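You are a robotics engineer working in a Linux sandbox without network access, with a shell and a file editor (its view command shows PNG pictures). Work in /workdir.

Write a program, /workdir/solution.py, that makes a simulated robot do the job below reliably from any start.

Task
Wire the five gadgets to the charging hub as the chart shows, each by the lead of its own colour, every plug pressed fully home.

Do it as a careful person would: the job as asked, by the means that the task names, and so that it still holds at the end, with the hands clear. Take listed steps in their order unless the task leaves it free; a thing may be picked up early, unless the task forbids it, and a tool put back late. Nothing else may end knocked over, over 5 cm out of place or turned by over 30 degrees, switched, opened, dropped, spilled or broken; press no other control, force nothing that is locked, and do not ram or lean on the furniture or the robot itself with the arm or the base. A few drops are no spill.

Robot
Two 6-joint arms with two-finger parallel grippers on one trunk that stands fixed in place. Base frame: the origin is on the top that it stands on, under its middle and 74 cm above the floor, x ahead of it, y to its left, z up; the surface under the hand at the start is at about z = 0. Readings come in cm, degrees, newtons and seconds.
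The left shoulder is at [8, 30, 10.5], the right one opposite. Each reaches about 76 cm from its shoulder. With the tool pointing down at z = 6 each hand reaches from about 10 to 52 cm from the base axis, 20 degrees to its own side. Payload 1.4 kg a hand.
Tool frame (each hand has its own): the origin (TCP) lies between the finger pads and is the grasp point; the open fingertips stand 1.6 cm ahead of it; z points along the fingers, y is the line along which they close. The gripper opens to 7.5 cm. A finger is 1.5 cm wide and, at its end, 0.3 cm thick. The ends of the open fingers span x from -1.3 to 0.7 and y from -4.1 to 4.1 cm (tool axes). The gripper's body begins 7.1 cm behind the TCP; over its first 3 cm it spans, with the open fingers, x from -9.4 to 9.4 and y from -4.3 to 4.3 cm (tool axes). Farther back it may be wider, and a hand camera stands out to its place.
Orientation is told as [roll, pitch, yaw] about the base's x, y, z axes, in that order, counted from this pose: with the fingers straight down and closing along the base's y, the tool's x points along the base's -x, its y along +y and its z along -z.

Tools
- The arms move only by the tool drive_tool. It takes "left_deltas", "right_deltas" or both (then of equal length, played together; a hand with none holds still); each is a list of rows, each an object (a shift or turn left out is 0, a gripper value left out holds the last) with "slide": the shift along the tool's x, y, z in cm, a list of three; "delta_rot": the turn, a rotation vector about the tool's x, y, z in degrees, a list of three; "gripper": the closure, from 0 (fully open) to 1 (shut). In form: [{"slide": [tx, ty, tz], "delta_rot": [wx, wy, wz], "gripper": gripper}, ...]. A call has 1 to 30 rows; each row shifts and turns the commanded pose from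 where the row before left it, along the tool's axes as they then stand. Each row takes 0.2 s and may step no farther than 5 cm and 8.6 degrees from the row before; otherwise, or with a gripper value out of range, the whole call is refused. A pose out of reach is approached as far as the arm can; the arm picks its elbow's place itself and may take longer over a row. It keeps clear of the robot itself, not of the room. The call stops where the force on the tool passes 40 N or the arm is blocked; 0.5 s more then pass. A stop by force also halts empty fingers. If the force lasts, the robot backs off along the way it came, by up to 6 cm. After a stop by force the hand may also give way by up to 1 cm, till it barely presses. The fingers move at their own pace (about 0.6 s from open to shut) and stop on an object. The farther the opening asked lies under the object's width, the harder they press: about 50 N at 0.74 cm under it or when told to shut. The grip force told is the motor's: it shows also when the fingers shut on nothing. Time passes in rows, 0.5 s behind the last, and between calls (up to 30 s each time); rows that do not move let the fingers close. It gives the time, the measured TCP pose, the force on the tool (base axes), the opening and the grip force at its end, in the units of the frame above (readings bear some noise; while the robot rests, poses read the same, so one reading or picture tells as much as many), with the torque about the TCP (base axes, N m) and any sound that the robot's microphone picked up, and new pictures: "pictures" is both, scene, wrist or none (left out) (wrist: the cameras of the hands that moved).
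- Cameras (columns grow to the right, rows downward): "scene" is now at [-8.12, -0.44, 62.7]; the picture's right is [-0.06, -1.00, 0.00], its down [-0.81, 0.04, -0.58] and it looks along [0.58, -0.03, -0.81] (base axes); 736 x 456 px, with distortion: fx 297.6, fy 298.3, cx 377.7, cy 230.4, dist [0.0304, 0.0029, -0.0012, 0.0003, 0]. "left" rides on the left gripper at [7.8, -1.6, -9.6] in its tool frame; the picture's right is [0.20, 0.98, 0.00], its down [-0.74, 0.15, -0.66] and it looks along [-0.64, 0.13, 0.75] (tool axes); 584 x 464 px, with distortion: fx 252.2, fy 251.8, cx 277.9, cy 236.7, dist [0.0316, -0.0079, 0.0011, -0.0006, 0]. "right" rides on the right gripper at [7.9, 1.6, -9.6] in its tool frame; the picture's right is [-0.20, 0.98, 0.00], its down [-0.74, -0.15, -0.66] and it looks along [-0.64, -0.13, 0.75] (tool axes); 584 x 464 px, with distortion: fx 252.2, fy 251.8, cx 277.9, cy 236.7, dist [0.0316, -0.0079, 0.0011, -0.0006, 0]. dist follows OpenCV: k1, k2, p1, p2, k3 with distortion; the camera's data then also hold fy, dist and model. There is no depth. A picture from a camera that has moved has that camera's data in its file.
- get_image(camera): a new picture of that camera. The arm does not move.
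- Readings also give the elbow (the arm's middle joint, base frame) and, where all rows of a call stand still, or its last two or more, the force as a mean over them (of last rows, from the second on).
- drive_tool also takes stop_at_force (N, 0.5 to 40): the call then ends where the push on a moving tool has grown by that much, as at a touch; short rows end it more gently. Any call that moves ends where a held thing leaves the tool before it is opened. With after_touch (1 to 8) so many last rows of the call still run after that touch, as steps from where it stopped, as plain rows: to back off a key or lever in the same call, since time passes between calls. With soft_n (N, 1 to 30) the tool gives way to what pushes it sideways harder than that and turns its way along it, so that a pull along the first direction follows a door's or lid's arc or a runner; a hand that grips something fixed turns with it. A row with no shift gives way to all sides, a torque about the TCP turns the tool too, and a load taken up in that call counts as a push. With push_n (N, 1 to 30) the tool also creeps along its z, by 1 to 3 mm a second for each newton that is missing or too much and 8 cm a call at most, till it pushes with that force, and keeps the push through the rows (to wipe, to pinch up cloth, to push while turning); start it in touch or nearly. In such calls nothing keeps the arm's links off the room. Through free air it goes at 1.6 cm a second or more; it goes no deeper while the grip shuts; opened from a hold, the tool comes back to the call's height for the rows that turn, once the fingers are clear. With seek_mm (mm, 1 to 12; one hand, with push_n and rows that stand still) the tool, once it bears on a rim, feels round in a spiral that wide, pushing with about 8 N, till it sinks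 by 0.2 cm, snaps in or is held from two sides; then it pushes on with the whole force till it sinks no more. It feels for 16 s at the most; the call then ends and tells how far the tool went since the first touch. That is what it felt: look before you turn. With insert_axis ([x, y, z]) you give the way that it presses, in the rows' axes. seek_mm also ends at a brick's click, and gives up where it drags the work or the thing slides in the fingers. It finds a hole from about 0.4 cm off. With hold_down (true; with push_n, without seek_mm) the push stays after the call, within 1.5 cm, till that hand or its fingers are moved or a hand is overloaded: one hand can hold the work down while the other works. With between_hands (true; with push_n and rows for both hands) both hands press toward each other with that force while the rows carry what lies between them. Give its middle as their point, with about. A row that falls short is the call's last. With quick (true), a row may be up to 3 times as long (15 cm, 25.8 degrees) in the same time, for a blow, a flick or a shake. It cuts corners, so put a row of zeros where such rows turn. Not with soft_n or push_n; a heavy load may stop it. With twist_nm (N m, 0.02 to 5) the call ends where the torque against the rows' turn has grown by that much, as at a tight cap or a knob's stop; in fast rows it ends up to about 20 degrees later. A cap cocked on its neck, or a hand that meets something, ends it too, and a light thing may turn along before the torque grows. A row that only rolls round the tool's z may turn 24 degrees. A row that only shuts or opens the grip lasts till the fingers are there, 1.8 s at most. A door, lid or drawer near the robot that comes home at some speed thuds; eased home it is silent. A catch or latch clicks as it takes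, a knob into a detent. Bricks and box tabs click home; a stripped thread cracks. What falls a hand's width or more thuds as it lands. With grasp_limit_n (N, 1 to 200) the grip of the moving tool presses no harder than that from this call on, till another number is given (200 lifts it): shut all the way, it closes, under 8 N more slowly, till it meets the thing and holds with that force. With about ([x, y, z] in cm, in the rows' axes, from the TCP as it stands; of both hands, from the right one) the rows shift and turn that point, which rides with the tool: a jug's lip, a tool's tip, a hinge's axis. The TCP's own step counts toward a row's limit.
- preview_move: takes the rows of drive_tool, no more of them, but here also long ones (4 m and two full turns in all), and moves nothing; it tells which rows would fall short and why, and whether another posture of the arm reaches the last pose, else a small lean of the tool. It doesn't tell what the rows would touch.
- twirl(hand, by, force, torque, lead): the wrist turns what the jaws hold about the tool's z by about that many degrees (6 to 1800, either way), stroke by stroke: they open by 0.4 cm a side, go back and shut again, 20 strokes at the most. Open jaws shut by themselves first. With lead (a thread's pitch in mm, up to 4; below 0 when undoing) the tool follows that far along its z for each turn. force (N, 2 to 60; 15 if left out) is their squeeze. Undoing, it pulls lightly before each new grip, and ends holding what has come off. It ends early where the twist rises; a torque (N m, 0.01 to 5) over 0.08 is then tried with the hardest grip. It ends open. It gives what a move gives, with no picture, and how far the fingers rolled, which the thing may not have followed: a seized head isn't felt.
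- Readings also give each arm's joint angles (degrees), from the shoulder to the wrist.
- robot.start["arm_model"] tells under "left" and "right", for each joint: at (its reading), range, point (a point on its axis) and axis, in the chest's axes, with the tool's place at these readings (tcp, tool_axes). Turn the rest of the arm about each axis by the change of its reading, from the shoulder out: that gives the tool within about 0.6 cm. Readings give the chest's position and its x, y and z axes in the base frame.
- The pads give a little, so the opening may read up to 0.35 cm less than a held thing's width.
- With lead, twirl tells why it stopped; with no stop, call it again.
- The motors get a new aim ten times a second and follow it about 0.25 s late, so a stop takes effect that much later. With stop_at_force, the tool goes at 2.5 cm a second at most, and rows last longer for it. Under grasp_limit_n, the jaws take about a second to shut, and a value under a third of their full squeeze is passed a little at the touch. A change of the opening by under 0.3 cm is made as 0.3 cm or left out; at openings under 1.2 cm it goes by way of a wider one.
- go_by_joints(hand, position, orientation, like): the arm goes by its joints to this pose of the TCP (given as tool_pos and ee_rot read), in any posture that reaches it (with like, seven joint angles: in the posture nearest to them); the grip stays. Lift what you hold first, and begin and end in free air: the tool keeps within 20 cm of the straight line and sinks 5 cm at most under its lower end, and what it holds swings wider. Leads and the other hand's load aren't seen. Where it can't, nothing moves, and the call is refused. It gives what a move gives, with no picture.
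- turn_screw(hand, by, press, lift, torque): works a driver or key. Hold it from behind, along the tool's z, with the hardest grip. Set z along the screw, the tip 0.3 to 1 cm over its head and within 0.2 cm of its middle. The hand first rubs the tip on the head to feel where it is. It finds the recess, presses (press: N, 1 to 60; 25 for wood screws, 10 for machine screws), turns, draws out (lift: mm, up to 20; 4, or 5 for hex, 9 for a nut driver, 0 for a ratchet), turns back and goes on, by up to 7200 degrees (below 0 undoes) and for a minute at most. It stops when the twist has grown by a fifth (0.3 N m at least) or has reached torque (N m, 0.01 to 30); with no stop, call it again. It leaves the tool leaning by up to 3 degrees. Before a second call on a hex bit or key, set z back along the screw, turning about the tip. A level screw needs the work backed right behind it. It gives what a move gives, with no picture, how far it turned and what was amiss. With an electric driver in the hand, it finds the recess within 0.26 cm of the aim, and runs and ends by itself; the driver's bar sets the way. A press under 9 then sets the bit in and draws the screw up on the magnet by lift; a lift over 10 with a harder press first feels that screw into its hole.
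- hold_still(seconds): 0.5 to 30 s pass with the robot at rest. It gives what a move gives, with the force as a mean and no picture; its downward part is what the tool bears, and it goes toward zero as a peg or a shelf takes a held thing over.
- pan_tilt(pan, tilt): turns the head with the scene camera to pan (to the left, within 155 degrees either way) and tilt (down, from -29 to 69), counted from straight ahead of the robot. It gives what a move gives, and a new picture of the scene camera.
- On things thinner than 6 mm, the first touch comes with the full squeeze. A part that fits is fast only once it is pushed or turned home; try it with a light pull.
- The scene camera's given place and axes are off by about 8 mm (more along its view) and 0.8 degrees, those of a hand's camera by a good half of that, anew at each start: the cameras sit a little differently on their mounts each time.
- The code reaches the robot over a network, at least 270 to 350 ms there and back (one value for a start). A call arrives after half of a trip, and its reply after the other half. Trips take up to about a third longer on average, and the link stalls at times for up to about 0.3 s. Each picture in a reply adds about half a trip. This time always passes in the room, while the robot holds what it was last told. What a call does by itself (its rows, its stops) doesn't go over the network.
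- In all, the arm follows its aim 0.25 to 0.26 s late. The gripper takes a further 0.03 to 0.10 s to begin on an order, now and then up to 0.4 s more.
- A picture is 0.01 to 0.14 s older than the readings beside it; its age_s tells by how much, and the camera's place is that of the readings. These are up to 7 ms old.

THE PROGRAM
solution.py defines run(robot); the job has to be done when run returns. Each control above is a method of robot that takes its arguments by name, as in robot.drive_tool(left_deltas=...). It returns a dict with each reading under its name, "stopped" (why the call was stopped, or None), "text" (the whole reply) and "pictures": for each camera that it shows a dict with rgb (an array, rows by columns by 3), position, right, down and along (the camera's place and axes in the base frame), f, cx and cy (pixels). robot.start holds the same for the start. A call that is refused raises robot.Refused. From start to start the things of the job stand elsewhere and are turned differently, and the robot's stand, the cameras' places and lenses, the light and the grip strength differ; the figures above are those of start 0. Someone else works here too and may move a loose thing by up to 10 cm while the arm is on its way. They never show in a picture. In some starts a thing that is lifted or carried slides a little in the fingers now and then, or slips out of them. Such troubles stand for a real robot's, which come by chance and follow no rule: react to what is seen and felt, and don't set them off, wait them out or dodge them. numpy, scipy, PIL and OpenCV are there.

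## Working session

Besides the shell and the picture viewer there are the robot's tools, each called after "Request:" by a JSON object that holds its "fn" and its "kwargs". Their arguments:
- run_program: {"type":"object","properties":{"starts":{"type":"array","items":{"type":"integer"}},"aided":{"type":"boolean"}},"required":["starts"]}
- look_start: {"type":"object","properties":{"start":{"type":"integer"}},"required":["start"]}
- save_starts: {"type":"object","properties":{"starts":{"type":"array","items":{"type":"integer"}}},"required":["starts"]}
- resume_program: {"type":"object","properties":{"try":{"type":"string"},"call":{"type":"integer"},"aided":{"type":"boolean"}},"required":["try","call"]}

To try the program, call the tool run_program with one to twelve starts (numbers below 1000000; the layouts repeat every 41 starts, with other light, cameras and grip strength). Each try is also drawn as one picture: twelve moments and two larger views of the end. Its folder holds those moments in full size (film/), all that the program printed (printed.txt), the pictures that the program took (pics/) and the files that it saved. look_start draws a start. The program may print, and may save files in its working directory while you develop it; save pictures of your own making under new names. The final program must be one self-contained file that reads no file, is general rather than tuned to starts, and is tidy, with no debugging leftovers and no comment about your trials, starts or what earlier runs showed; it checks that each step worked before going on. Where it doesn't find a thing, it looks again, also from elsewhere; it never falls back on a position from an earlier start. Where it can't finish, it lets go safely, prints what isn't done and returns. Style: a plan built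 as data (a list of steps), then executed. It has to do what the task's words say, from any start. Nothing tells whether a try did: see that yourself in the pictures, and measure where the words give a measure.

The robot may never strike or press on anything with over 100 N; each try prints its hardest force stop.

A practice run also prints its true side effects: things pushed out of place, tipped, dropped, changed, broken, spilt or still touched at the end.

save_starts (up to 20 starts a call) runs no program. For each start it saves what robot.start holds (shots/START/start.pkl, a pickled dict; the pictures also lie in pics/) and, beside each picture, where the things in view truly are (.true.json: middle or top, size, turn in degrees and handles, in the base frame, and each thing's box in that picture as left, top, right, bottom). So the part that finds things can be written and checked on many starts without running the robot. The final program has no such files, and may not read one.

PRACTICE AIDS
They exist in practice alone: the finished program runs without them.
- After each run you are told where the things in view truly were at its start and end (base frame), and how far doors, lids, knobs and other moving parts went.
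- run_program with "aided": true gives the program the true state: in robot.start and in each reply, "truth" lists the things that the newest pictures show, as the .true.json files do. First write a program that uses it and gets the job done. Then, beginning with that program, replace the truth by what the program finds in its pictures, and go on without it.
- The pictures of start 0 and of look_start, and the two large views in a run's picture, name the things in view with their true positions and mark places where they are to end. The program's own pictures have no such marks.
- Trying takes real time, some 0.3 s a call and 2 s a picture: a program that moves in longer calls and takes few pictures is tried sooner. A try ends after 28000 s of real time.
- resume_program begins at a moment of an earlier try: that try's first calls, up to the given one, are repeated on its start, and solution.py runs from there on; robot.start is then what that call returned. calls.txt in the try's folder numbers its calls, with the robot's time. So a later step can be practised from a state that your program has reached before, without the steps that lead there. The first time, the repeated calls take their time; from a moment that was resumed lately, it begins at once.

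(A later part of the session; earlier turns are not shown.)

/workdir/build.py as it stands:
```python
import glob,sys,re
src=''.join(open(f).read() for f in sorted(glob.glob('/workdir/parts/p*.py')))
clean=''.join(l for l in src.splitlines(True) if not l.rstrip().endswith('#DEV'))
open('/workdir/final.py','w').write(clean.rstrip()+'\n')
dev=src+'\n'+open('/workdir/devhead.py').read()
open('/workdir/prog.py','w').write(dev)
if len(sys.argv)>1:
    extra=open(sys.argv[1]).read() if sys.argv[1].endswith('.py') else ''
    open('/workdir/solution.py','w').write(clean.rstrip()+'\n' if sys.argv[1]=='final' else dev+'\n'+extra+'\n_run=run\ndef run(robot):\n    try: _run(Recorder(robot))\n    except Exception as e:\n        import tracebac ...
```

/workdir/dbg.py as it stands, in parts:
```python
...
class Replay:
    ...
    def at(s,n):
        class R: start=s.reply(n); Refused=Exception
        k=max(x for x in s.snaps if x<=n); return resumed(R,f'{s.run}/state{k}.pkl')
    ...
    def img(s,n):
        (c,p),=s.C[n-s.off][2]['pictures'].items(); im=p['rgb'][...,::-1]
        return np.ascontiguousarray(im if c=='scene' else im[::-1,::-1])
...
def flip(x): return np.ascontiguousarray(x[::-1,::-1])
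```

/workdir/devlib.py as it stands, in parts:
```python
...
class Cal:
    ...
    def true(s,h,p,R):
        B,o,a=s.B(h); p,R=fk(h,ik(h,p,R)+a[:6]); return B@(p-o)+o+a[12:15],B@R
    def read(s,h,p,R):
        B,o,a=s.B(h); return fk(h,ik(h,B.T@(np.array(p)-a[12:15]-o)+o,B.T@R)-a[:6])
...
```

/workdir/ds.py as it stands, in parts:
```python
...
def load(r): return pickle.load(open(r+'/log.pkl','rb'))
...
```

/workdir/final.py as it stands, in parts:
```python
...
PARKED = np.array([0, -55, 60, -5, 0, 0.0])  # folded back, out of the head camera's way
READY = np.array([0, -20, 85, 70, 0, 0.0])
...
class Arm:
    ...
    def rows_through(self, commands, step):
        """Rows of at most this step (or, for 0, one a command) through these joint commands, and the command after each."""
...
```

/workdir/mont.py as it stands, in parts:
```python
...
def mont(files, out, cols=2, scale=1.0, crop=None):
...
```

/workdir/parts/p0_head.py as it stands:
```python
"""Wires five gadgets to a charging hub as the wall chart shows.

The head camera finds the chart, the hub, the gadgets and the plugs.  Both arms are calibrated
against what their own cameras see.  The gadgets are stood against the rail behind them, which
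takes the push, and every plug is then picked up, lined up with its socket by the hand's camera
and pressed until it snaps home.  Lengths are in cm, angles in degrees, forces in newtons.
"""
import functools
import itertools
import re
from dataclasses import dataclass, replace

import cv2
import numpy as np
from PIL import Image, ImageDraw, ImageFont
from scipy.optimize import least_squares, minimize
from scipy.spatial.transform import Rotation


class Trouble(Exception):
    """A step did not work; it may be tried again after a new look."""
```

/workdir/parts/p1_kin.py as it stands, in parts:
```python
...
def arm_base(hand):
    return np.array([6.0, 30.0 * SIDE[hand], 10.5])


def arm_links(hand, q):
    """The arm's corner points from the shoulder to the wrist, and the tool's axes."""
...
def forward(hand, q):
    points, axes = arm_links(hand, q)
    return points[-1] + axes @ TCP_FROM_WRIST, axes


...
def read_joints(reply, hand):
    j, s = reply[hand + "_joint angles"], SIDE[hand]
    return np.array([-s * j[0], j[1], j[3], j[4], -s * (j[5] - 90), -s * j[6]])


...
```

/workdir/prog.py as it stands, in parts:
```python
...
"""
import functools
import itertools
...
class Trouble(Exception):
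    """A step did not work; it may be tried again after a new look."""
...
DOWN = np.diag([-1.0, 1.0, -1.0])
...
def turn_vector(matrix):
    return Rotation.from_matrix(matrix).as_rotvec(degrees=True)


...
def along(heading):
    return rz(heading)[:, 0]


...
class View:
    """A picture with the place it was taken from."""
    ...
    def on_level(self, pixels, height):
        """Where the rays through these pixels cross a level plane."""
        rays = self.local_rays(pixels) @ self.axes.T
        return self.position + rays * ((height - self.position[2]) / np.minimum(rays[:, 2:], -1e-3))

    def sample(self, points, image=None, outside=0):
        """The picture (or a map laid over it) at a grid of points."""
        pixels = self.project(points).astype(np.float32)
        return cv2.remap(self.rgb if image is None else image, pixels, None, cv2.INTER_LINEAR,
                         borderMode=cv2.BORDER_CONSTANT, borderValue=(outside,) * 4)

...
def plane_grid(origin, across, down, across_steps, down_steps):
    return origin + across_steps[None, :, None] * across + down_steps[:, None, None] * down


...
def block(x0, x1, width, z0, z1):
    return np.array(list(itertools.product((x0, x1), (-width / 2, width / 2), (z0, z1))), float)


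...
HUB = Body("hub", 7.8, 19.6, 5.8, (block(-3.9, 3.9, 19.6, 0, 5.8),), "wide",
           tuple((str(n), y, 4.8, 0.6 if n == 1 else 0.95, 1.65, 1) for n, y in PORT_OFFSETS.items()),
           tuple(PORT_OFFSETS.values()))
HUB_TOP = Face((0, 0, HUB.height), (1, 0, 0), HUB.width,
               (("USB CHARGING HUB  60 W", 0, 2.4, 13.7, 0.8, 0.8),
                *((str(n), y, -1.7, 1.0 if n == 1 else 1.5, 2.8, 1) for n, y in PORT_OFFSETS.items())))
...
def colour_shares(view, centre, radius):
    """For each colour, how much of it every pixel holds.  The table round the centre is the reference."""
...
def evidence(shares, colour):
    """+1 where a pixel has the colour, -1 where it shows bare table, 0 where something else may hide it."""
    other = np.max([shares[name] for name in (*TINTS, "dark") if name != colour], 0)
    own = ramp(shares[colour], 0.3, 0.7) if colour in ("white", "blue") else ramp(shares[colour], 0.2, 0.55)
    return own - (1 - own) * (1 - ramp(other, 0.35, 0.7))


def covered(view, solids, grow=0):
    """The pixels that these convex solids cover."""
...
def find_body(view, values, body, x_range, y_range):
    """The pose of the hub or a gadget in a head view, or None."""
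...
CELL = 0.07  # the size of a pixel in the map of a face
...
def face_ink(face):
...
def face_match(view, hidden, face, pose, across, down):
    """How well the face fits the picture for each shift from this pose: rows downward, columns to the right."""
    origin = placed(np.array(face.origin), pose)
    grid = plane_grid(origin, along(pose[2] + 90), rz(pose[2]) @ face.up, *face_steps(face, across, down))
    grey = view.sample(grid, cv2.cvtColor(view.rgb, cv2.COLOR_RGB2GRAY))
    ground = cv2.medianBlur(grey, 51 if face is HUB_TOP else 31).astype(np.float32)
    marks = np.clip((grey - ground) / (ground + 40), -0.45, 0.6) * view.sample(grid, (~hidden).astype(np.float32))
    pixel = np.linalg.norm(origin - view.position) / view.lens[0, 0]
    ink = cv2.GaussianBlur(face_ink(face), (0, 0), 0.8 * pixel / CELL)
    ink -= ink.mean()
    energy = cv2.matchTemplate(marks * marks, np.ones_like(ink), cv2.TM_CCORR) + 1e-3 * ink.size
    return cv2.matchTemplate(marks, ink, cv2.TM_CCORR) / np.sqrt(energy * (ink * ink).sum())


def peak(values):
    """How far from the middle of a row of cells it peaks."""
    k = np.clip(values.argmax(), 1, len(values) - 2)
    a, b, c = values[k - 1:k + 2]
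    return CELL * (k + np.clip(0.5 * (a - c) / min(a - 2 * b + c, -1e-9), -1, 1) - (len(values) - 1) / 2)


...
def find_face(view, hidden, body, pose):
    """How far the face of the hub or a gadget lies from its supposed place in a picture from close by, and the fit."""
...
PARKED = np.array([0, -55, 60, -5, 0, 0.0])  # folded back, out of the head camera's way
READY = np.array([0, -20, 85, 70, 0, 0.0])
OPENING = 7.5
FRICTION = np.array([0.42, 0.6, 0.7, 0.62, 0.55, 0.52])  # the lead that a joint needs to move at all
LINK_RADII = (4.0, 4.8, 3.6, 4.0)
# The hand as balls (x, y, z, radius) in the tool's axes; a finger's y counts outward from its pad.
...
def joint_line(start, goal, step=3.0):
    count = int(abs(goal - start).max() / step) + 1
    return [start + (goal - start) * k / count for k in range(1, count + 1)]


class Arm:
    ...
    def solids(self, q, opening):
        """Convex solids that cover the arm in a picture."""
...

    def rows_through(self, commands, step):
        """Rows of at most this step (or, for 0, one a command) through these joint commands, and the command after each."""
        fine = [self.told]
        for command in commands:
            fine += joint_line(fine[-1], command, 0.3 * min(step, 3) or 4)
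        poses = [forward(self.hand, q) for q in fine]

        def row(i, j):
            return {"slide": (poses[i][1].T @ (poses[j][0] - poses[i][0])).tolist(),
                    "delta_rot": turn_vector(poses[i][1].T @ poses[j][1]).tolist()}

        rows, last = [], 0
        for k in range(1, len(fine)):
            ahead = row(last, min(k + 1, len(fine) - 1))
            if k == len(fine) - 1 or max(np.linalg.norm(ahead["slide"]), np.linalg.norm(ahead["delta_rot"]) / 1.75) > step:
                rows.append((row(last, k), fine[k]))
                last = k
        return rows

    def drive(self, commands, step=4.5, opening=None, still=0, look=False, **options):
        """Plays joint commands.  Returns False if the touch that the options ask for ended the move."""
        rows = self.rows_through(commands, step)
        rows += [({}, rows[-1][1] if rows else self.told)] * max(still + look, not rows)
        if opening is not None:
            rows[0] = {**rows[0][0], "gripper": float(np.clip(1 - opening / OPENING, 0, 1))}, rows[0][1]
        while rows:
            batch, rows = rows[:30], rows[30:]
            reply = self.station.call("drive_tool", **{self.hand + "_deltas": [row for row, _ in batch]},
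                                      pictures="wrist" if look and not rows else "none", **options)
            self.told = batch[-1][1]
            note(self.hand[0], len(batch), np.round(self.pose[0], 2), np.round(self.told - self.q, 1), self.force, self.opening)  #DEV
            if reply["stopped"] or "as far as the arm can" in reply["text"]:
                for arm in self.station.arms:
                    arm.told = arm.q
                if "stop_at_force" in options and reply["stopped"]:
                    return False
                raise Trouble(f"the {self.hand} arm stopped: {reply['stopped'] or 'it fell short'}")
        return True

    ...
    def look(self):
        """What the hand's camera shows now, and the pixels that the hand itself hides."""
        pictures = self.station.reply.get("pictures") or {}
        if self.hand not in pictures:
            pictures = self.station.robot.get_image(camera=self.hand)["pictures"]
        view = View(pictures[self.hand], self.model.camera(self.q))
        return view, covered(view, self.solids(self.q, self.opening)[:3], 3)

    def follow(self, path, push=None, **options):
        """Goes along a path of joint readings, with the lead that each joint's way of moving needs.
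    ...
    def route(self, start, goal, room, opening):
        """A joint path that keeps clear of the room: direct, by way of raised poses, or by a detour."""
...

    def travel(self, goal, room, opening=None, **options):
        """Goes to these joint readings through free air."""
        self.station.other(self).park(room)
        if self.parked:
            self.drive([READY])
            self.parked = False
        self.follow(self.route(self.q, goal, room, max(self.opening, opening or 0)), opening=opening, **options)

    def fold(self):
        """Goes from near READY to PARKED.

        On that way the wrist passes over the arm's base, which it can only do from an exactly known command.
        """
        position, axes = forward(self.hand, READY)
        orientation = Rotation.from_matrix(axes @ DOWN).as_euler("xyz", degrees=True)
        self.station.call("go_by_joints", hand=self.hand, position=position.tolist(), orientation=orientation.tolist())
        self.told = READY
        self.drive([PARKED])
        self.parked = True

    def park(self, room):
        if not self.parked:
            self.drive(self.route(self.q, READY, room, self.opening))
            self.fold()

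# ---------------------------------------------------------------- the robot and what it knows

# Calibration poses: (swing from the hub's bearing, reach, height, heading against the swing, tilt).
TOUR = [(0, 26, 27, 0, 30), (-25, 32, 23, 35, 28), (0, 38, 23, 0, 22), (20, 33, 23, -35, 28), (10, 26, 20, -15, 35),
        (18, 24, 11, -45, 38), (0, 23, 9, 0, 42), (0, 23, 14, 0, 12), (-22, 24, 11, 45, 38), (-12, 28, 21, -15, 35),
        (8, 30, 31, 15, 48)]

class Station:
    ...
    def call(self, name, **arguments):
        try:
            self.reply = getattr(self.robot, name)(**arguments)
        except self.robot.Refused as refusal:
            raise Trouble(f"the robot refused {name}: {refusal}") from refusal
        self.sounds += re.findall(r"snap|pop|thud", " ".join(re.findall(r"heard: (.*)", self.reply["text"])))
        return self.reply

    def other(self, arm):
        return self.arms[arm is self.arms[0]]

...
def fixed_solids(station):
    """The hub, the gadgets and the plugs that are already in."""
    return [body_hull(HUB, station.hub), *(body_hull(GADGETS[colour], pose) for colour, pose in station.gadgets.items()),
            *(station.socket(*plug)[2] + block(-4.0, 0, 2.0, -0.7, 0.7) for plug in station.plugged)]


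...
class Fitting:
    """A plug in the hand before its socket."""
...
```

```bash
cd /workdir && cat > lay.py <<'E'
import json,glob,numpy as np
def truth(k):
    T={}
    for f in glob.glob(f'/workdir/shots/{k if k!=29 else 70}/pics/*.true.json'):
        J=json.load(open(f))
        for t in J['things']: T[t['name']]=t
    return T
if __name__=='__main__':
  for k in range(41):
    T=truth(k); hub=[t for n,t in T.items() if 'hub' in n]
    hy=hub[0]['centre'][1] if hub else float('nan'); hx=hub[0]['centre'][0] if hub else float('nan')
    s=f'{k:2d} hub {hx:4.1f},{hy:5.1f} '
    for c in ('blue','white','red','yellow','green'):
        p=T.get(c+' small plug'); w=T.get(c+' wide plug')
        s+=f' {c[0]}:'+(f"{p['centre'][0]:3.0f},{p['centre'][1]-hy:4.0f},{p['yaw']+90:4.0f}"+('' if not w or w['centre'][0]<p['centre'][0] else '!') if p else (f"w{w['centre'][0]:2.0f},{w['centre'][1]-hy:4.0f},{w['yaw']+90:4.0f}" if w else ' '*13))
    print(s)
  print(sorted(T))
E
python3 lay.py
```

```text
 0 hub  nan,  nan  b: 34, nan,  80 w: 26, nan,  94 r: 24, nan,  90 y: 18, nan,  91 g: 41, nan, 102
 1 hub  nan,  nan  b: 43, nan,  58 w: 32, nan,  76 r: 16, nan,  71 y: 18, nan, 105 g: 40, nan, 119
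 2 hub  nan,  nan  b: 27, nan,  91 w: 22, nan,  91 r:              y: 24, nan,  96 g: 36, nan, 106
 3 hub  nan,  nan  b: 35, nan, 105 w: 32, nan,  77 r: 33, nan,  73 y: 22, nan,  99 g: 34, nan,  60
 4 hub  nan,  nan  b: 32, nan,  50 w: 28, nan, 113 r: 22, nan,  62 y: 27, nan, 114 g: 37, nan,  84
 5 hub  nan,  nan  b: 32, nan, 118 w: 28, nan,  52 r: 14, nan,  79 y: 25, nan, 107 g: 37, nan,  89
 6 hub  nan,  nan  b: 32, nan, 109 w: 33, nan,  65 r: 19, nan, 106 y: 21, nan, 120 g: 35, nan,  60
 7 hub  nan,  nan  b: 33, nan, 100 w: 33, nan,  75 r: 23, nan, 114 y: 31, nan,  92 g: 36, nan,  86
 8 hub  nan,  nan  b: 36, nan, 112 w: 38, nan, 117 r: 25, nan, 119 y: 15, nan, 125 g: 36, nan, 105
 9 hub  nan,  nan  b: 33, nan, 105 w: 33, nan, 107 r: 32, nan, 127 y: 26, nan,  56 g: 36, nan,  76
10 hub  nan,  nan  b: 32, nan, 111 w: 25, nan,  85 r: 31, nan,  60 y: 22, nan,  87 g: 35, nan,  78
11 hub  nan,  nan  b: 23, nan,  92 w: 29, nan,  68 r: 26, nan,  97 y: 16, nan,  76 g: 40, nan,  67
12 hub  nan,  nan  b: 34, nan,  94 w: 31, nan, 114 r: 17, nan,  66 y: 18, nan,  88 g: 33, nan,  89
13 hub  nan,  nan  b: 35, nan,  99 w: 26, nan, 116 r: 14, nan,  95 y: 27, nan,  78 g: 36, nan,  92
14 hub  nan,  nan  b: 46, nan,  76 w: 24, nan,  65 r: 24, nan, 118 y: 22, nan,  88 g: 47, nan, 109
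15 hub  nan,  nan  b: 37, nan, 128 w: 22, nan, 111 r: 22, nan, 111 y: 24, nan,  94 g: 36, nan, 123
16 hub  nan,  nan  b: 33, nan,  92 w: 37, nan, 120 r: 21, nan,  66 y: 16, nan,  90 g: 35, nan,  96
17 hub  nan,  nan  b: 32, nan,  92 w: 27, nan,  79 r: 34, nan,  92 y: 18, nan,  95 g: 37, nan, 115
18 hub  nan,  nan  b: 37, nan, 110 w: 26, nan,  75 r: 28, nan,  82 y: 35, nan,  80 g: 34, nan,  97
19 hub  nan,  nan  b: 35, nan,  73 w: 28, nan, 109 r: 19, nan,  85 y: 27, nan,  84 g: 39, nan, 111
20 hub  nan,  nan  b: 36, nan,  77 w: 30, nan,  99 r: 26, nan, 119 y: 20, nan, 105 g: 34, nan,  95
21 hub  nan,  nan  b: 36, nan,  78 w: 37, nan,  77 r: 25, nan,  52 y: 20, nan,  95 g: 41, nan,  95
22 hub  nan,  nan  b: 34, nan,  52 w: 23, nan,  88 r: 21, nan,  97 y: 20, nan,  55 g: 40, nan,  63
23 hub  nan,  nan  b: 22, nan,  88 w: 23, nan, 103 r:              y: 25, nan, 115 g: 37, nan, 108
24 hub  nan,  nan  b: 32, nan,  89 w: 21, nan, 113 r: 13, nan, 127 y: 24, nan,  72 g: 33, nan,  68
25 hub  nan,  nan  b: 44, nan,  67 w: 26, nan,  72 r: 18, nan, 111 y: 24, nan, 117 g: 39, nan,  93
26 hub  nan,  nan  b: 34, nan, 129 w: 34, nan,  77 r:              y: 16, nan, 116 g: 32, nan,  89
27 hub  nan,  nan  b: 35, nan,  73 w: 38, nan,  90 r: 36, nan, 122 y: 23, nan, 104 g: 36, nan,  69
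28 hub  nan,  nan  b: 34, nan,  90 w: 36, nan,  97 r: 16, nan,  61 y: 35, nan,  57 g: 37, nan, 125
29 hub  nan,  nan  b: 44, nan,  55 w: 31, nan,  74 r: 26, nan, 118 y: 15, nan,  84 g: 35, nan,  86
30 hub  nan,  nan  b: 35, nan,  79 w: 23, nan,  66 r: 37, nan,  85 y: 27, nan,  80 g: 33, nan,  93
31 hub  nan,  nan  b: 32, nan,  91 w: 38, nan, 114 r:              y: 24, nan, 113 g: 33, nan,  55
32 hub  nan,  nan  b: 40, nan,  63 w: 23, nan,  59 r:              y: 37, nan, 112 g: 39, nan, 122
33 hub  nan,  nan  b: 35, nan,  96 w: 31, nan, 111 r:              y: 16, nan,  71 g: 38, nan, 104
34 hub  nan,  nan  b: 27, nan, 103 w: 24, nan, 105 r: 35, nan,  66 y: 19, nan, 104 g: 37, nan,  67
35 hub  nan,  nan  b: 32, nan,  85 w: 32, nan,  82 r: 20, nan,  90 y: 22, nan,  68 g: 35, nan,  73
36 hub  nan,  nan  b: 27, nan,  82 w: 38, nan, 114 r: 25, nan, 103 y: 24, nan,  98 g: 34, nan,  95
37 hub  nan,  nan  b: 36, nan,  53 w: 29, nan,  94 r: 37, nan,  54 y: 20, nan,  72 g: 34, nan,  70
38 hub  nan,  nan  b: 32, nan,  90 w: 36, nan, 104 r: 14, nan,  74 y: 26, nan,  66 g: 36, nan,  62
39 hub  nan,  nan  b: 36, nan,  95 w: 31, nan,  88 r: 26, nan,  95 y: 36, nan,  85 g: 31, nan, 127
40 hub  nan,  nan  b: 34, nan,  94 w: 21, nan, 127 r: 26, nan,  58 y: 22, nan,  96 g: 42, nan,  82
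['blue lead', 'blue small plug', 'blue wide plug', 'green lead', 'green small plug', 'green wide plug', 'pocket radio', 'red lead', 'red small plug', 'red wide plug', 'white lead', 'white small plug', 'white wide plug', 'yellow lead', 'yellow small plug', 'yellow wide plug']
```

```bash
cd /workdir && python3 build.py && cat > lay2.py <<'E'
from prog import *; from lay import truth; import pickle
out={}
for k in range(41):
    s=pickle.load(open(f'shots/{k if k!=29 else 70}/start.pkl','rb')); v=View(s['pictures']['scene'])
    sh=colour_shares(v,v.on_level(v.lens[:2,2],0)[0],30)
    st=Station(type('R',(),{'start':s}))
    hid=covered(v,[x for a in st.arms for x in a.solids(a.q,7.5)],2)
    hub=find_body(v,evidence(sh,'dark')*~hid,HUB,(42,54),(-25,65))
    T=truth(k); out[k]=hub
    hy=hub[1] if hub is not None else np.nan
    t=f'{k:2d} hub {hy:5.1f} '
    for c in ('blue','white','red','yellow','green'):
        p=T.get(c+' small plug')
        t+=f' {c[0]}:'+(f"{p['centre'][0]:3.0f},{p['centre'][1]-hy:4.0f},{p['yaw']+90:4.0f}" if p else ' '*13)
    print(t)
pickle.dump(out,open('hubs.pkl','wb'))
E
python3 lay2.py
```

```text
 0 hub   6.3  b: 34,  27,  80 w: 26,  -6,  94 r: 24,  34,  90 y: 18, -19,  91 g: 41, -19, 102
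 1 hub  41.3  b: 43,  39,  58 w: 32,   8,  76 r: 16,  25,  71 y: 18, -13, 105 g: 40, -17, 119
 2 hub  10.5  b: 27,  25,  91 w: 22, -11,  91 r:              y: 24, -24,  96 g: 36, -24, 106
 3 hub   4.0  b: 35,  21, 105 w: 32,   6,  77 r: 33,  37,  73 y: 22, -21,  99 g: 34, -18,  60
 4 hub   4.1  b: 32,  19,  50 w: 28,  -7, 113 r: 22,  25,  62 y: 27, -18, 114 g: 37, -17,  84
 5 hub   nan  b: 32, nan, 118 w: 28, nan,  52 r: 14, nan,  79 y: 25, nan, 107 g: 37, nan,  89
 6 hub  10.2  b: 32,  24, 109 w: 33,   6,  65 r: 19,  22, 106 y: 21, -20, 120 g: 35, -22,  60
 7 hub   3.6  b: 33,  23, 100 w: 33,  -8,  75 r: 23,  34, 114 y: 31, -25,  92 g: 36, -15,  86
 8 hub   3.1  b: 36,  31, 112 w: 38,   3, 117 r: 25,  24, 119 y: 15,  -9, 125 g: 36,  -5, 105
 9 hub   6.5  b: 33,  18, 105 w: 33,   0, 107 r: 32,  41, 127 y: 26, -33,  56 g: 36, -26,  76
10 hub   4.2  b: 32,  24, 111 w: 25,  -2,  85 r: 31,  31,  60 y: 22, -20,  87 g: 35, -13,  78
11 hub  25.5  b: 23,  23,  92 w: 29,  -3,  68 r: 26,  30,  97 y: 16, -17,  76 g: 40, -15,  67
12 hub   nan  b: 34, nan,  94 w: 31, nan, 114 r: 17, nan,  66 y: 18, nan,  88 g: 33, nan,  89
13 hub   nan  b: 35, nan,  99 w: 26, nan, 116 r: 14, nan,  95 y: 27, nan,  78 g: 36, nan,  92
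14 hub  -4.7  b: 46,  37,  76 w: 24,   0,  65 r: 24,  31, 118 y: 22, -22,  88 g: 47, -17, 109
15 hub   4.5  b: 37,  36, 128 w: 22,  -6, 111 r: 22,  32, 111 y: 24, -18,  94 g: 36,  -2, 123
16 hub  -6.2  b: 33,  22,  92 w: 37,  -6, 120 r: 21,  34,  66 y: 16, -10,  90 g: 35, -18,  96
17 hub  -6.2  b: 32,  20,  92 w: 27,  -0,  79 r: 34,  40,  92 y: 18, -13,  95 g: 37, -11, 115
18 hub   0.4  b: 37,  20, 110 w: 26, -11,  75 r: 28,  33,  82 y: 35, -15,  80 g: 34, -22,  97
19 hub  -0.3  b: 35,  27,  73 w: 28,  -2, 109 r: 19,  28,  85 y: 27, -27,  84 g: 39,  -4, 111
20 hub   4.4  b: 36,  18,  77 w: 30,  -5,  99 r: 26,  34, 119 y: 20, -17, 105 g: 34, -17,  95
21 hub  -4.7  b: 36,  26,  78 w: 37,   3,  77 r: 25,  30,  52 y: 20, -18,  95 g: 41,  -9,  95
22 hub  24.9  b: 34,  21,  52 w: 23,  -5,  88 r: 21,  29,  97 y: 20, -21,  55 g: 40,  -7,  63
23 hub   4.8  b: 22,  25,  88 w: 23,  -7, 103 r:              y: 25, -24, 115 g: 37,  -4, 108
24 hub  -5.7  b: 32,  18,  89 w: 21,  -4, 113 r: 13,  24, 127 y: 24, -27,  72 g: 33,  -9,  68
25 hub   6.1  b: 44,  36,  67 w: 26,   1,  72 r: 18,  23, 111 y: 24, -23, 117 g: 39, -18,  93
26 hub  13.9  b: 34,  27, 129 w: 34,  -8,  77 r:              y: 16,  -9, 116 g: 32, -15,  89
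27 hub   3.1  b: 35,  22,  73 w: 38,   5,  90 r: 36,  41, 122 y: 23, -20, 104 g: 36, -15,  69
28 hub   nan  b: 34, nan,  90 w: 36, nan,  97 r: 16, nan,  61 y: 35, nan,  57 g: 37, nan, 125
29 hub  23.9  b: 44,  30,  55 w: 31,  -4,  74 r: 26,  24, 118 y: 15, -12,  84 g: 35, -20,  86
30 hub   5.3  b: 35,  19,  79 w: 23,  -6,  66 r: 37,  32,  85 y: 27, -30,  80 g: 33, -13,  93
31 hub   5.5  b: 32,  19,  91 w: 38,   8, 114 r:              y: 24, -22, 113 g: 33, -19,  55
32 hub   5.9  b: 40,  28,  63 w: 23,   1,  59 r:              y: 37, -13, 112 g: 39, -21, 122
33 hub  15.2  b: 35,  25,  96 w: 31,   5, 111 r:              y: 16, -10,  71 g: 38, -19, 104
34 hub   5.4  b: 27,  24, 103 w: 24,   4, 105 r: 35,  34,  66 y: 19, -21, 104 g: 37,  -5,  67
35 hub  -5.2  b: 32,  29,  85 w: 32,   2,  82 r: 20,  33,  90 y: 22, -24,  68 g: 35, -12,  73
36 hub   4.5  b: 27,  26,  82 w: 38,  -5, 114 r: 25,  36, 103 y: 24, -21,  98 g: 34, -19,  95
37 hub  25.9  b: 36,  27,  53 w: 29,  -3,  94 r: 37,  36,  54 y: 20, -19,  72 g: 34, -16,  70
38 hub  43.4  b: 32,  26,  90 w: 36,  -3, 104 r: 14,  30,  74 y: 26, -29,  66 g: 36, -17,  62
39 hub  -0.5  b: 36,  31,  95 w: 31,   6,  88 r: 26,  31,  95 y: 36, -22,  85 g: 31, -11, 127
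40 hub   5.4  b: 34,  27,  94 w: 21,   5, 127 r: 26,  18,  58 y: 22, -10,  96 g: 42,  -7,  82
```

```bash
cd /workdir && cat > t1.py <<'E'
from prog import *; from mont import mont; import pickle
H=pickle.load(open('hubs.pkl','rb'))
ims=[]
for k in (1,8,9,14,15,17,19,25,27,32,39,21):
    s=pickle.load(open(f'shots/{k if k!=29 else 70}/start.pkl','rb')); v=View(s['pictures']['scene'])
    hy=H[k][1] if H[k] is not None else 30
    g=plane_grid(np.array([0,hy,0.]),along(90),along(0),np.arange(50,-55,-0.21),np.arange(72,8,-0.21))
    im=np.ascontiguousarray(v.sample(g)[...,::-1]); cv2.putText(im,str(k),(5,20),0,0.7,(255,255,255),2); ims.append(im)
mont(ims,'v/a.png',3)
E
python3 t1.py
```

```text
(no output)
```

View /workdir/v/a.png

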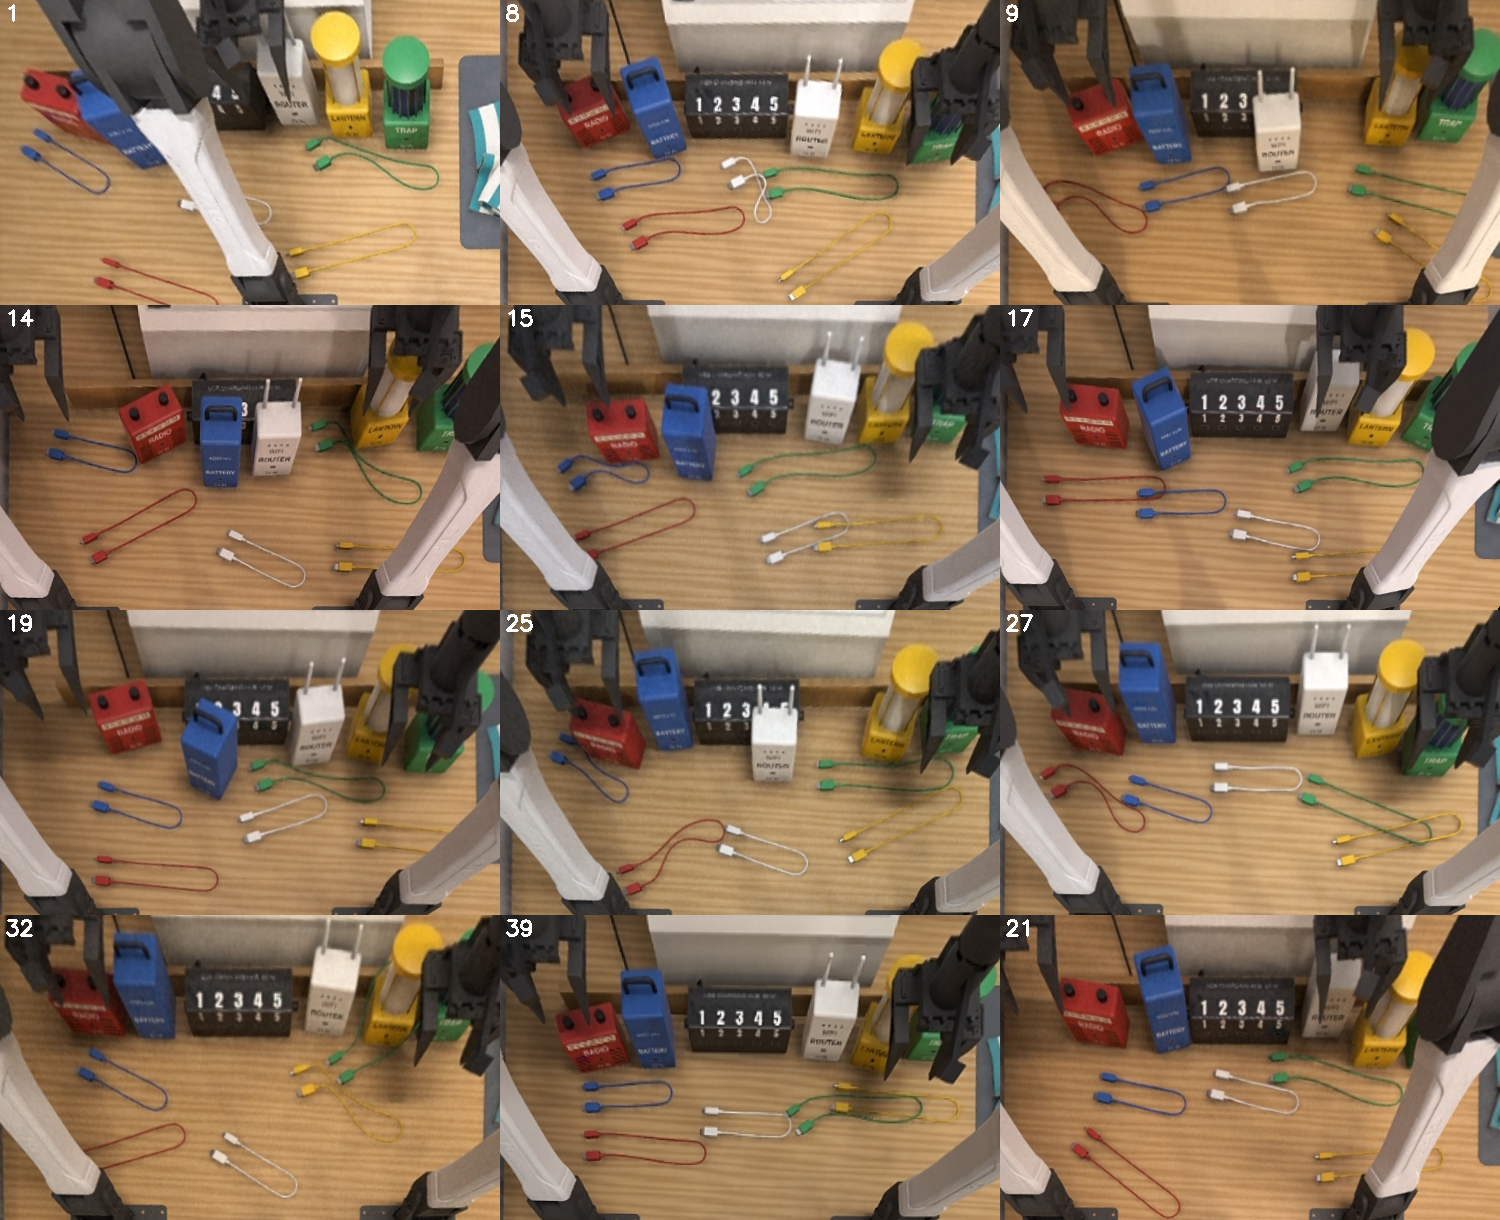

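```bash
cd /workdir && cat > t1.py <<'E'
from dbg import *
R=Replay('017_start0'); st=R.at(241); arm=st.arms[0]; arm.told=READY
for row,q in arm.rows_through([PARKED],4.5):
    w=arm_links('left',q)[0][-1]-arm_base('left'); print(np.round(w[0],2),end=' ')
print()
for n in (241,242,245): 
    c=R.C[n-R.off]; print(c[0], c[2]['left_joint angles'], c[2]['left_tool_pos'], c[2]['left_ee_rot'])
print(forward('left',READY)[0])
for i,c in enumerate(R.C):
    if c[0]=='go_by_joints': h=c[1]['hand']; print(i+R.off,h,read_joints(c[2],h)-READY, read_joints(R.C[i+1][2],h)-PARKED)
E
python3 t1.py
```

```text
16.9 15.81 14.61 13.29 11.85 10.29 8.62 6.84 4.94 2.94 0.84 -1.35 -3.62 -5.97 -8.38 -10.84 -13.34 -15.86 -18.4 -20.94 -23.47 
go_by_joints [0.2, -19.7, 0.0, 85.5, 69.5, 90.3, 0.2] [32.76, 29.98, 30.72] [0.1, -44.7, 0.1]
drive_tool [-7.7, -38.8, 0.0, 72.2, 29.4, 83.6, 3.2] [23.35, 30.22, 61.83] [179.9, -63.0, -179.3]
go_by_joints [0.3, -20.3, 0.0, 84.6, 69.4, 90.0, 0.4] [32.65, 29.84, 31.52] [-0.4, -46.3, 0.3]
[32.5  30.   31.02]
121 right [ 0.1  0.6  0.4 -0.4  0.3  0.3] [ 0.3  0.2  0.7  0.2  0.1 -0.1]
149 left [-0.   0.7  0.   0.  -0.1 -0.1] [ 0.2  0.5  0.2  0.6 -0.  -0.4]
169 left [-0.   0.3  0.6 -0.6 -0.  -0.3] [-0.   0.3  0.8  0.3  0.1 -0.2]
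190 right [ 0.4  0.7  0.2 -0.3  0.6  0.5] [-0.3  0.5  0.1  0.8  0.3  0.2]
204 right [ 0.1  0.2  0.6 -0.6 -0.4 -0.6] [-0.1  0.3  0.4  0.5  0.1 -0.1]
218 left [ 0.1  0.5  0.2 -0.4  0.3  0.3] [ 0.3  0.2  0.8  0.3  0.2 -0.3]
241 left [-0.2  0.3  0.5 -0.5 -0.3 -0.2] [ 7.7 16.2 12.2 34.4  6.4 -3.2]
245 left [-0.3 -0.3 -0.4 -0.6 -0.  -0.4] [ 0.3  0.5  0.2  0.4  0.2 -0.3]
261 right [ 0.4  0.1 -0.4  0.1  0.5  0.4] [ 0.   0.4  0.6  0.2  0.2 -0.2]
276 right [ 0.2  0.3 -0.1 -0.4  0.3  0.3] [0.1 0.5 0.2 0.4 0.2 0. ]
```

```bash
cd /workdir && cat > t1.py <<'E'
from prog import *
np.set_printoptions(precision=2,suppress=True)
for q in ([0,-37,72,28,0,0],[0,-37.2,72,28.2,0,0],[0,-42.6,72,33.6,0,0],[0,-42.8,72,33.8,0,0]):
    q=np.array(q,float); print(q,(arm_links('left',q)[0][-1]-arm_base('left')),forward('left',q)[0])
E
python3 t1.py
```

```text
[  0. -37.  72.  28.   0.   0.] [ 1.84  0.   47.95] [24.63 30.   62.07]
[  0.  -37.2  72.   28.2   0.    0. ] [ 1.69  0.   47.93] [24.48 30.   62.05]
[  0.  -42.6  72.   33.6   0.    0. ] [-2.48  0.   47.08] [20.31 30.   61.2 ]
[  0.  -42.8  72.   33.8   0.    0. ] [-2.63  0.   47.04] [20.16 30.   61.16]
```

```bash
cd /workdir && python3 - <<'E'
import re
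def sub(f,a,b,cnt=1):
    s=open(f).read(); assert a in s,(f,a); open(f,'w').write(s.replace(a,b,cnt))
f='parts/p5_motion.py'
sub(f,'''READY = np.array([0, -20, 85, 70, 0, 0.0])
''','''READY = np.array([0, -20, 85, 70, 0, 0.0])
# Between the two the wrist passes over the arm's base, where it cannot stay: one long row leaps that place.
LEAP = np.array([[0, -37.7, 72, 28.7, 0, 0], [0, -43.9, 72, 34.9, 0, 0]])
''')
s=open(f).read()
a=s.index('    def rows_through'); b=s.index('    def drive(')
s=s[:a]+'''    def row(self, start, goal):
        """The row that leads from one joint command to another, and its size in cm."""
        (position, axes), (new_position, new_axes) = forward(self.hand, start), forward(self.hand, goal)
        slide, twist = axes.T @ (new_position - position), turn_vector(axes.T @ new_axes)
        return {"slide": slide.tolist(), "delta_rot": twist.tolist()}, max(np.linalg.norm(slide), np.linalg.norm(twist) / 1.72)

    def rows_through(self, commands, step):
        """Rows of at most this step (or, for 0, one a command) through these joint commands, and the command after each."""
        fine = [self.told]
        for command in commands:
            single = not step and self.row(fine[-1], command)[1] < 4.95
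            fine += [command] if single else joint_line(fine[-1], command, 0.3 * min(step, 3) or 2.5)
        rows, last = [], fine[0]
        for q, ahead in zip(fine[1:], [*fine[2:], None]):
            if ahead is None or self.row(last, ahead)[1] > step:
                rows.append((self.row(last, q)[0], q))
                last = q
        return rows

'''+s[b:]
a=s.index('    def travel(')
s=s[:a]+'''    def travel(self, goal, room, opening=None, **options):
        """Goes to these joint readings through free air."""
        self.station.other(self).park(room)
        if self.parked:
            self.parked = False
            try:
                self.drive([*joint_line(PARKED, LEAP[1], 4), *joint_line(LEAP[0], READY, 7), ], step=0)
            except Trouble:
                self.get_ready()
        self.follow(self.route(self.q, goal, room, max(self.opening, opening or 0)), opening=opening, **options)

    def get_ready(self):
        """Goes from nearby to READY in a way that leaves the command exactly known."""
        position, axes = forward(self.hand, READY)
        orientation = Rotation.from_matrix(axes @ DOWN).as_euler("xyz", degrees=True)
        self.station.call("go_by_joints", hand=self.hand, position=position.tolist(), orientation=orientation.tolist())
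        self.told = READY

    def fold(self):
        for _ in range(3):
            self.get_ready()
            with contextlib.suppress(Trouble):
                self.parked = self.drive([*FOLDING[1:]], step=0)
                return
        raise Trouble(f"the {self.hand} arm does not fold")

    def park(self, room):
        if not self.parked:
            self.drive(self.route(self.q, READY, room, self.opening))
            self.fold()
'''
s=s.replace("[*joint_line(PARKED, LEAP[1], 4), *joint_line(LEAP[0], READY, 7), ]","FOLDING[-2::-1]").replace("[*FOLDING[1:]]","FOLDING[1:]")
s=s.replace('''LEAP = np.array([[0, -37.7, 72, 28.7, 0, 0], [0, -43.9, 72, 34.9, 0, 0]])
''','''FOLDING = np.vstack([np.linspace(READY, [0, -37.7, 72, 28.7, 0, 0], 12), np.linspace([0, -43.9, 72, 34.9, 0, 0], PARKED, 11)])
''')
open(f,'w').write(s)
sub('parts/p0_head.py','import functools','import contextlib\nimport functools')
f='parts/p4_faces.py'
s=open(f).read()
a=s.index('    grey = view.sample(grid, cv2.cvtColor'); b=s.index('def peak(')
s=s[:a]+'''    grey = view.sample(grid, cv2.cvtColor(view.rgb, cv2.COLOR_RGB2GRAY))
    seen = view.sample(grid, (~hidden).astype(np.float32))
    if seen.max() > 0.5:
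        grey[seen < 0.5] = np.median(grey[seen > 0.5])
    ground = cv2.medianBlur(grey, 51 if face is HUB_TOP else 31).astype(np.float32)
    marks = np.clip((grey - ground) / (ground + 40), -0.45, 0.6) * seen
    pixel = np.linalg.norm(origin - view.position) / view.lens[0, 0]
    ink = cv2.GaussianBlur(face_ink(face), (0, 0), 0.8 * pixel / CELL)
    ink -= ink.mean()
    energy = cv2.matchTemplate(marks * marks, np.ones_like(ink), cv2.TM_CCORR) + 1e-3 * ink.size
    ink_seen = 0.85 * np.maximum(cv2.matchTemplate(seen, ink * ink, cv2.TM_CCORR), 0) + 0.15 * (ink * ink).sum()
    return cv2.matchTemplate(marks, ink, cv2.TM_CCORR) / np.sqrt(energy * ink_seen)


'''+s[b:]
open(f,'w').write(s)
E
python3 build.py && cat > t1.py <<'E'
from dbg import *
import prog
R=Replay('017_start0')
st=R.at(241); arm=st.arms[0]; arm.told=READY
print([round(arm.row(a,b)[1],2) for a,b in zip(FOLDING,FOLDING[1:])], len(arm.rows_through(FOLDING[1:],0)))
ims=[]
for ns,colour,end in (((109,110,113),'green','hub'),((130,131,134),'blue','gadget'),((157,158,161),'blue','hub'),((178,179,182),'white','hub'),((213,),'red','gadget'),((228,229,232),'red','hub'),((271,),'yellow','hub')):
    for n in ns:
        st,arm,view,hidden=R.look(n)
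        F=Fitting(st,arm,colour,end); place,axes=F.plug
        plug = place + block(-3.6, 0, F.shape.width, -0.6, 0.6) @ axes.T
        hid=hidden|covered(view,[plug]+fixed_solids(st)[6:],1)
        sh,fit=find_face(view,hid,F.body,F.pose)
        wrong=[round(float(find_face(view,hid,F.body,F.pose+d)[1]),2) for d in ([0,2.6,0],[0,-2.6,0],[3,0,0],[-4,0,0],[0,5,0],[-6,-3,0])]
        print(n,colour,end,sh,round(float(fit),2),wrong)
        if n in (130,213,271):
            im=R.img(n).copy(); im[flip(hid)]//=2; ims.append(im)
mont(ims,'v/a.png',3,0.8)
E
python3 t1.py
```

```text
[np.float64(3.81), np.float64(3.81), np.float64(3.81), np.float64(3.81), np.float64(3.81), np.float64(3.81), np.float64(3.81), np.float64(3.81), np.float64(3.81), np.float64(3.81), np.float64(3.81), np.float64(4.88), np.float64(3.66), np.float64(3.66), np.float64(3.66), np.float64(3.66), np.float64(3.66), np.float64(3.68), np.float64(3.74), np.float64(3.81), np.float64(3.86), np.float64(3.91)] 22
109 green hub [-0.12  0.13  0.05] 0.76 [0.62, 0.54, 0.36, 0.26, 0.62, 0.11]
110 green hub [0.01 0.18 0.04] 0.71 [0.57, 0.47, 0.33, 0.21, 0.57, 0.2]
113 green hub [ 0.22 -0.06  0.05] 0.74 [0.54, 0.41, 0.33, 0.19, 0.54, 0.17]
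130 blue gadget [ 0.11 -0.08 -0.04] 0.63 [0.52, 0.37, 0.59, 0.39, 0.33, 0.11]
131 blue gadget [ 0.18  0.13 -0.01] 0.56 [0.44, 0.28, 0.47, 0.23, 0.16, 0.12]
134 blue gadget [0.26 0.22 0.03] 0.37 [0.21, 0.16, 0.37, 0.18, 0.11, 0.12]
157 blue hub [-0.25 -0.01  0.09] 0.76 [0.6, 0.63, 0.43, 0.35, 0.58, 0.15]
158 blue hub [-0.24 -0.01  0.06] 0.7 [0.55, 0.58, 0.31, 0.24, 0.51, 0.17]
161 blue hub [0.03 0.19 0.12] 0.68 [0.46, 0.58, 0.31, 0.22, 0.45, 0.18]
178 white hub [ 0.08 -0.06  0.05] 0.8 [0.59, 0.66, 0.42, 0.17, 0.59, 0.12]
179 white hub [-0.07  0.23 -0.06] 0.75 [0.63, 0.6, 0.35, 0.17, 0.64, 0.16]
182 white hub [ 0.27 -0.05 -0.05] 0.76 [0.63, 0.55, 0.36, 0.21, 0.63, 0.21]
213 red gadget [-0.08  0.12  0.02] 0.52 [0.28, 0.36, 0.51, 0.35, 0.28, 0.22]
228 red hub [-0.1   0.    0.13] 0.69 [0.41, 0.48, 0.47, 0.25, 0.38, 0.17]
229 red hub [-0.27  0.05  0.05] 0.66 [0.42, 0.46, 0.39, 0.23, 0.4, 0.28]
232 red hub [-0.05  0.13  0.1 ] 0.66 [0.45, 0.41, 0.35, 0.19, 0.43, 0.19]
271 yellow hub [ 0.03 -0.13  0.15] 0.7 [0.48, 0.49, 0.41, 0.25, 0.4, 0.14]
```

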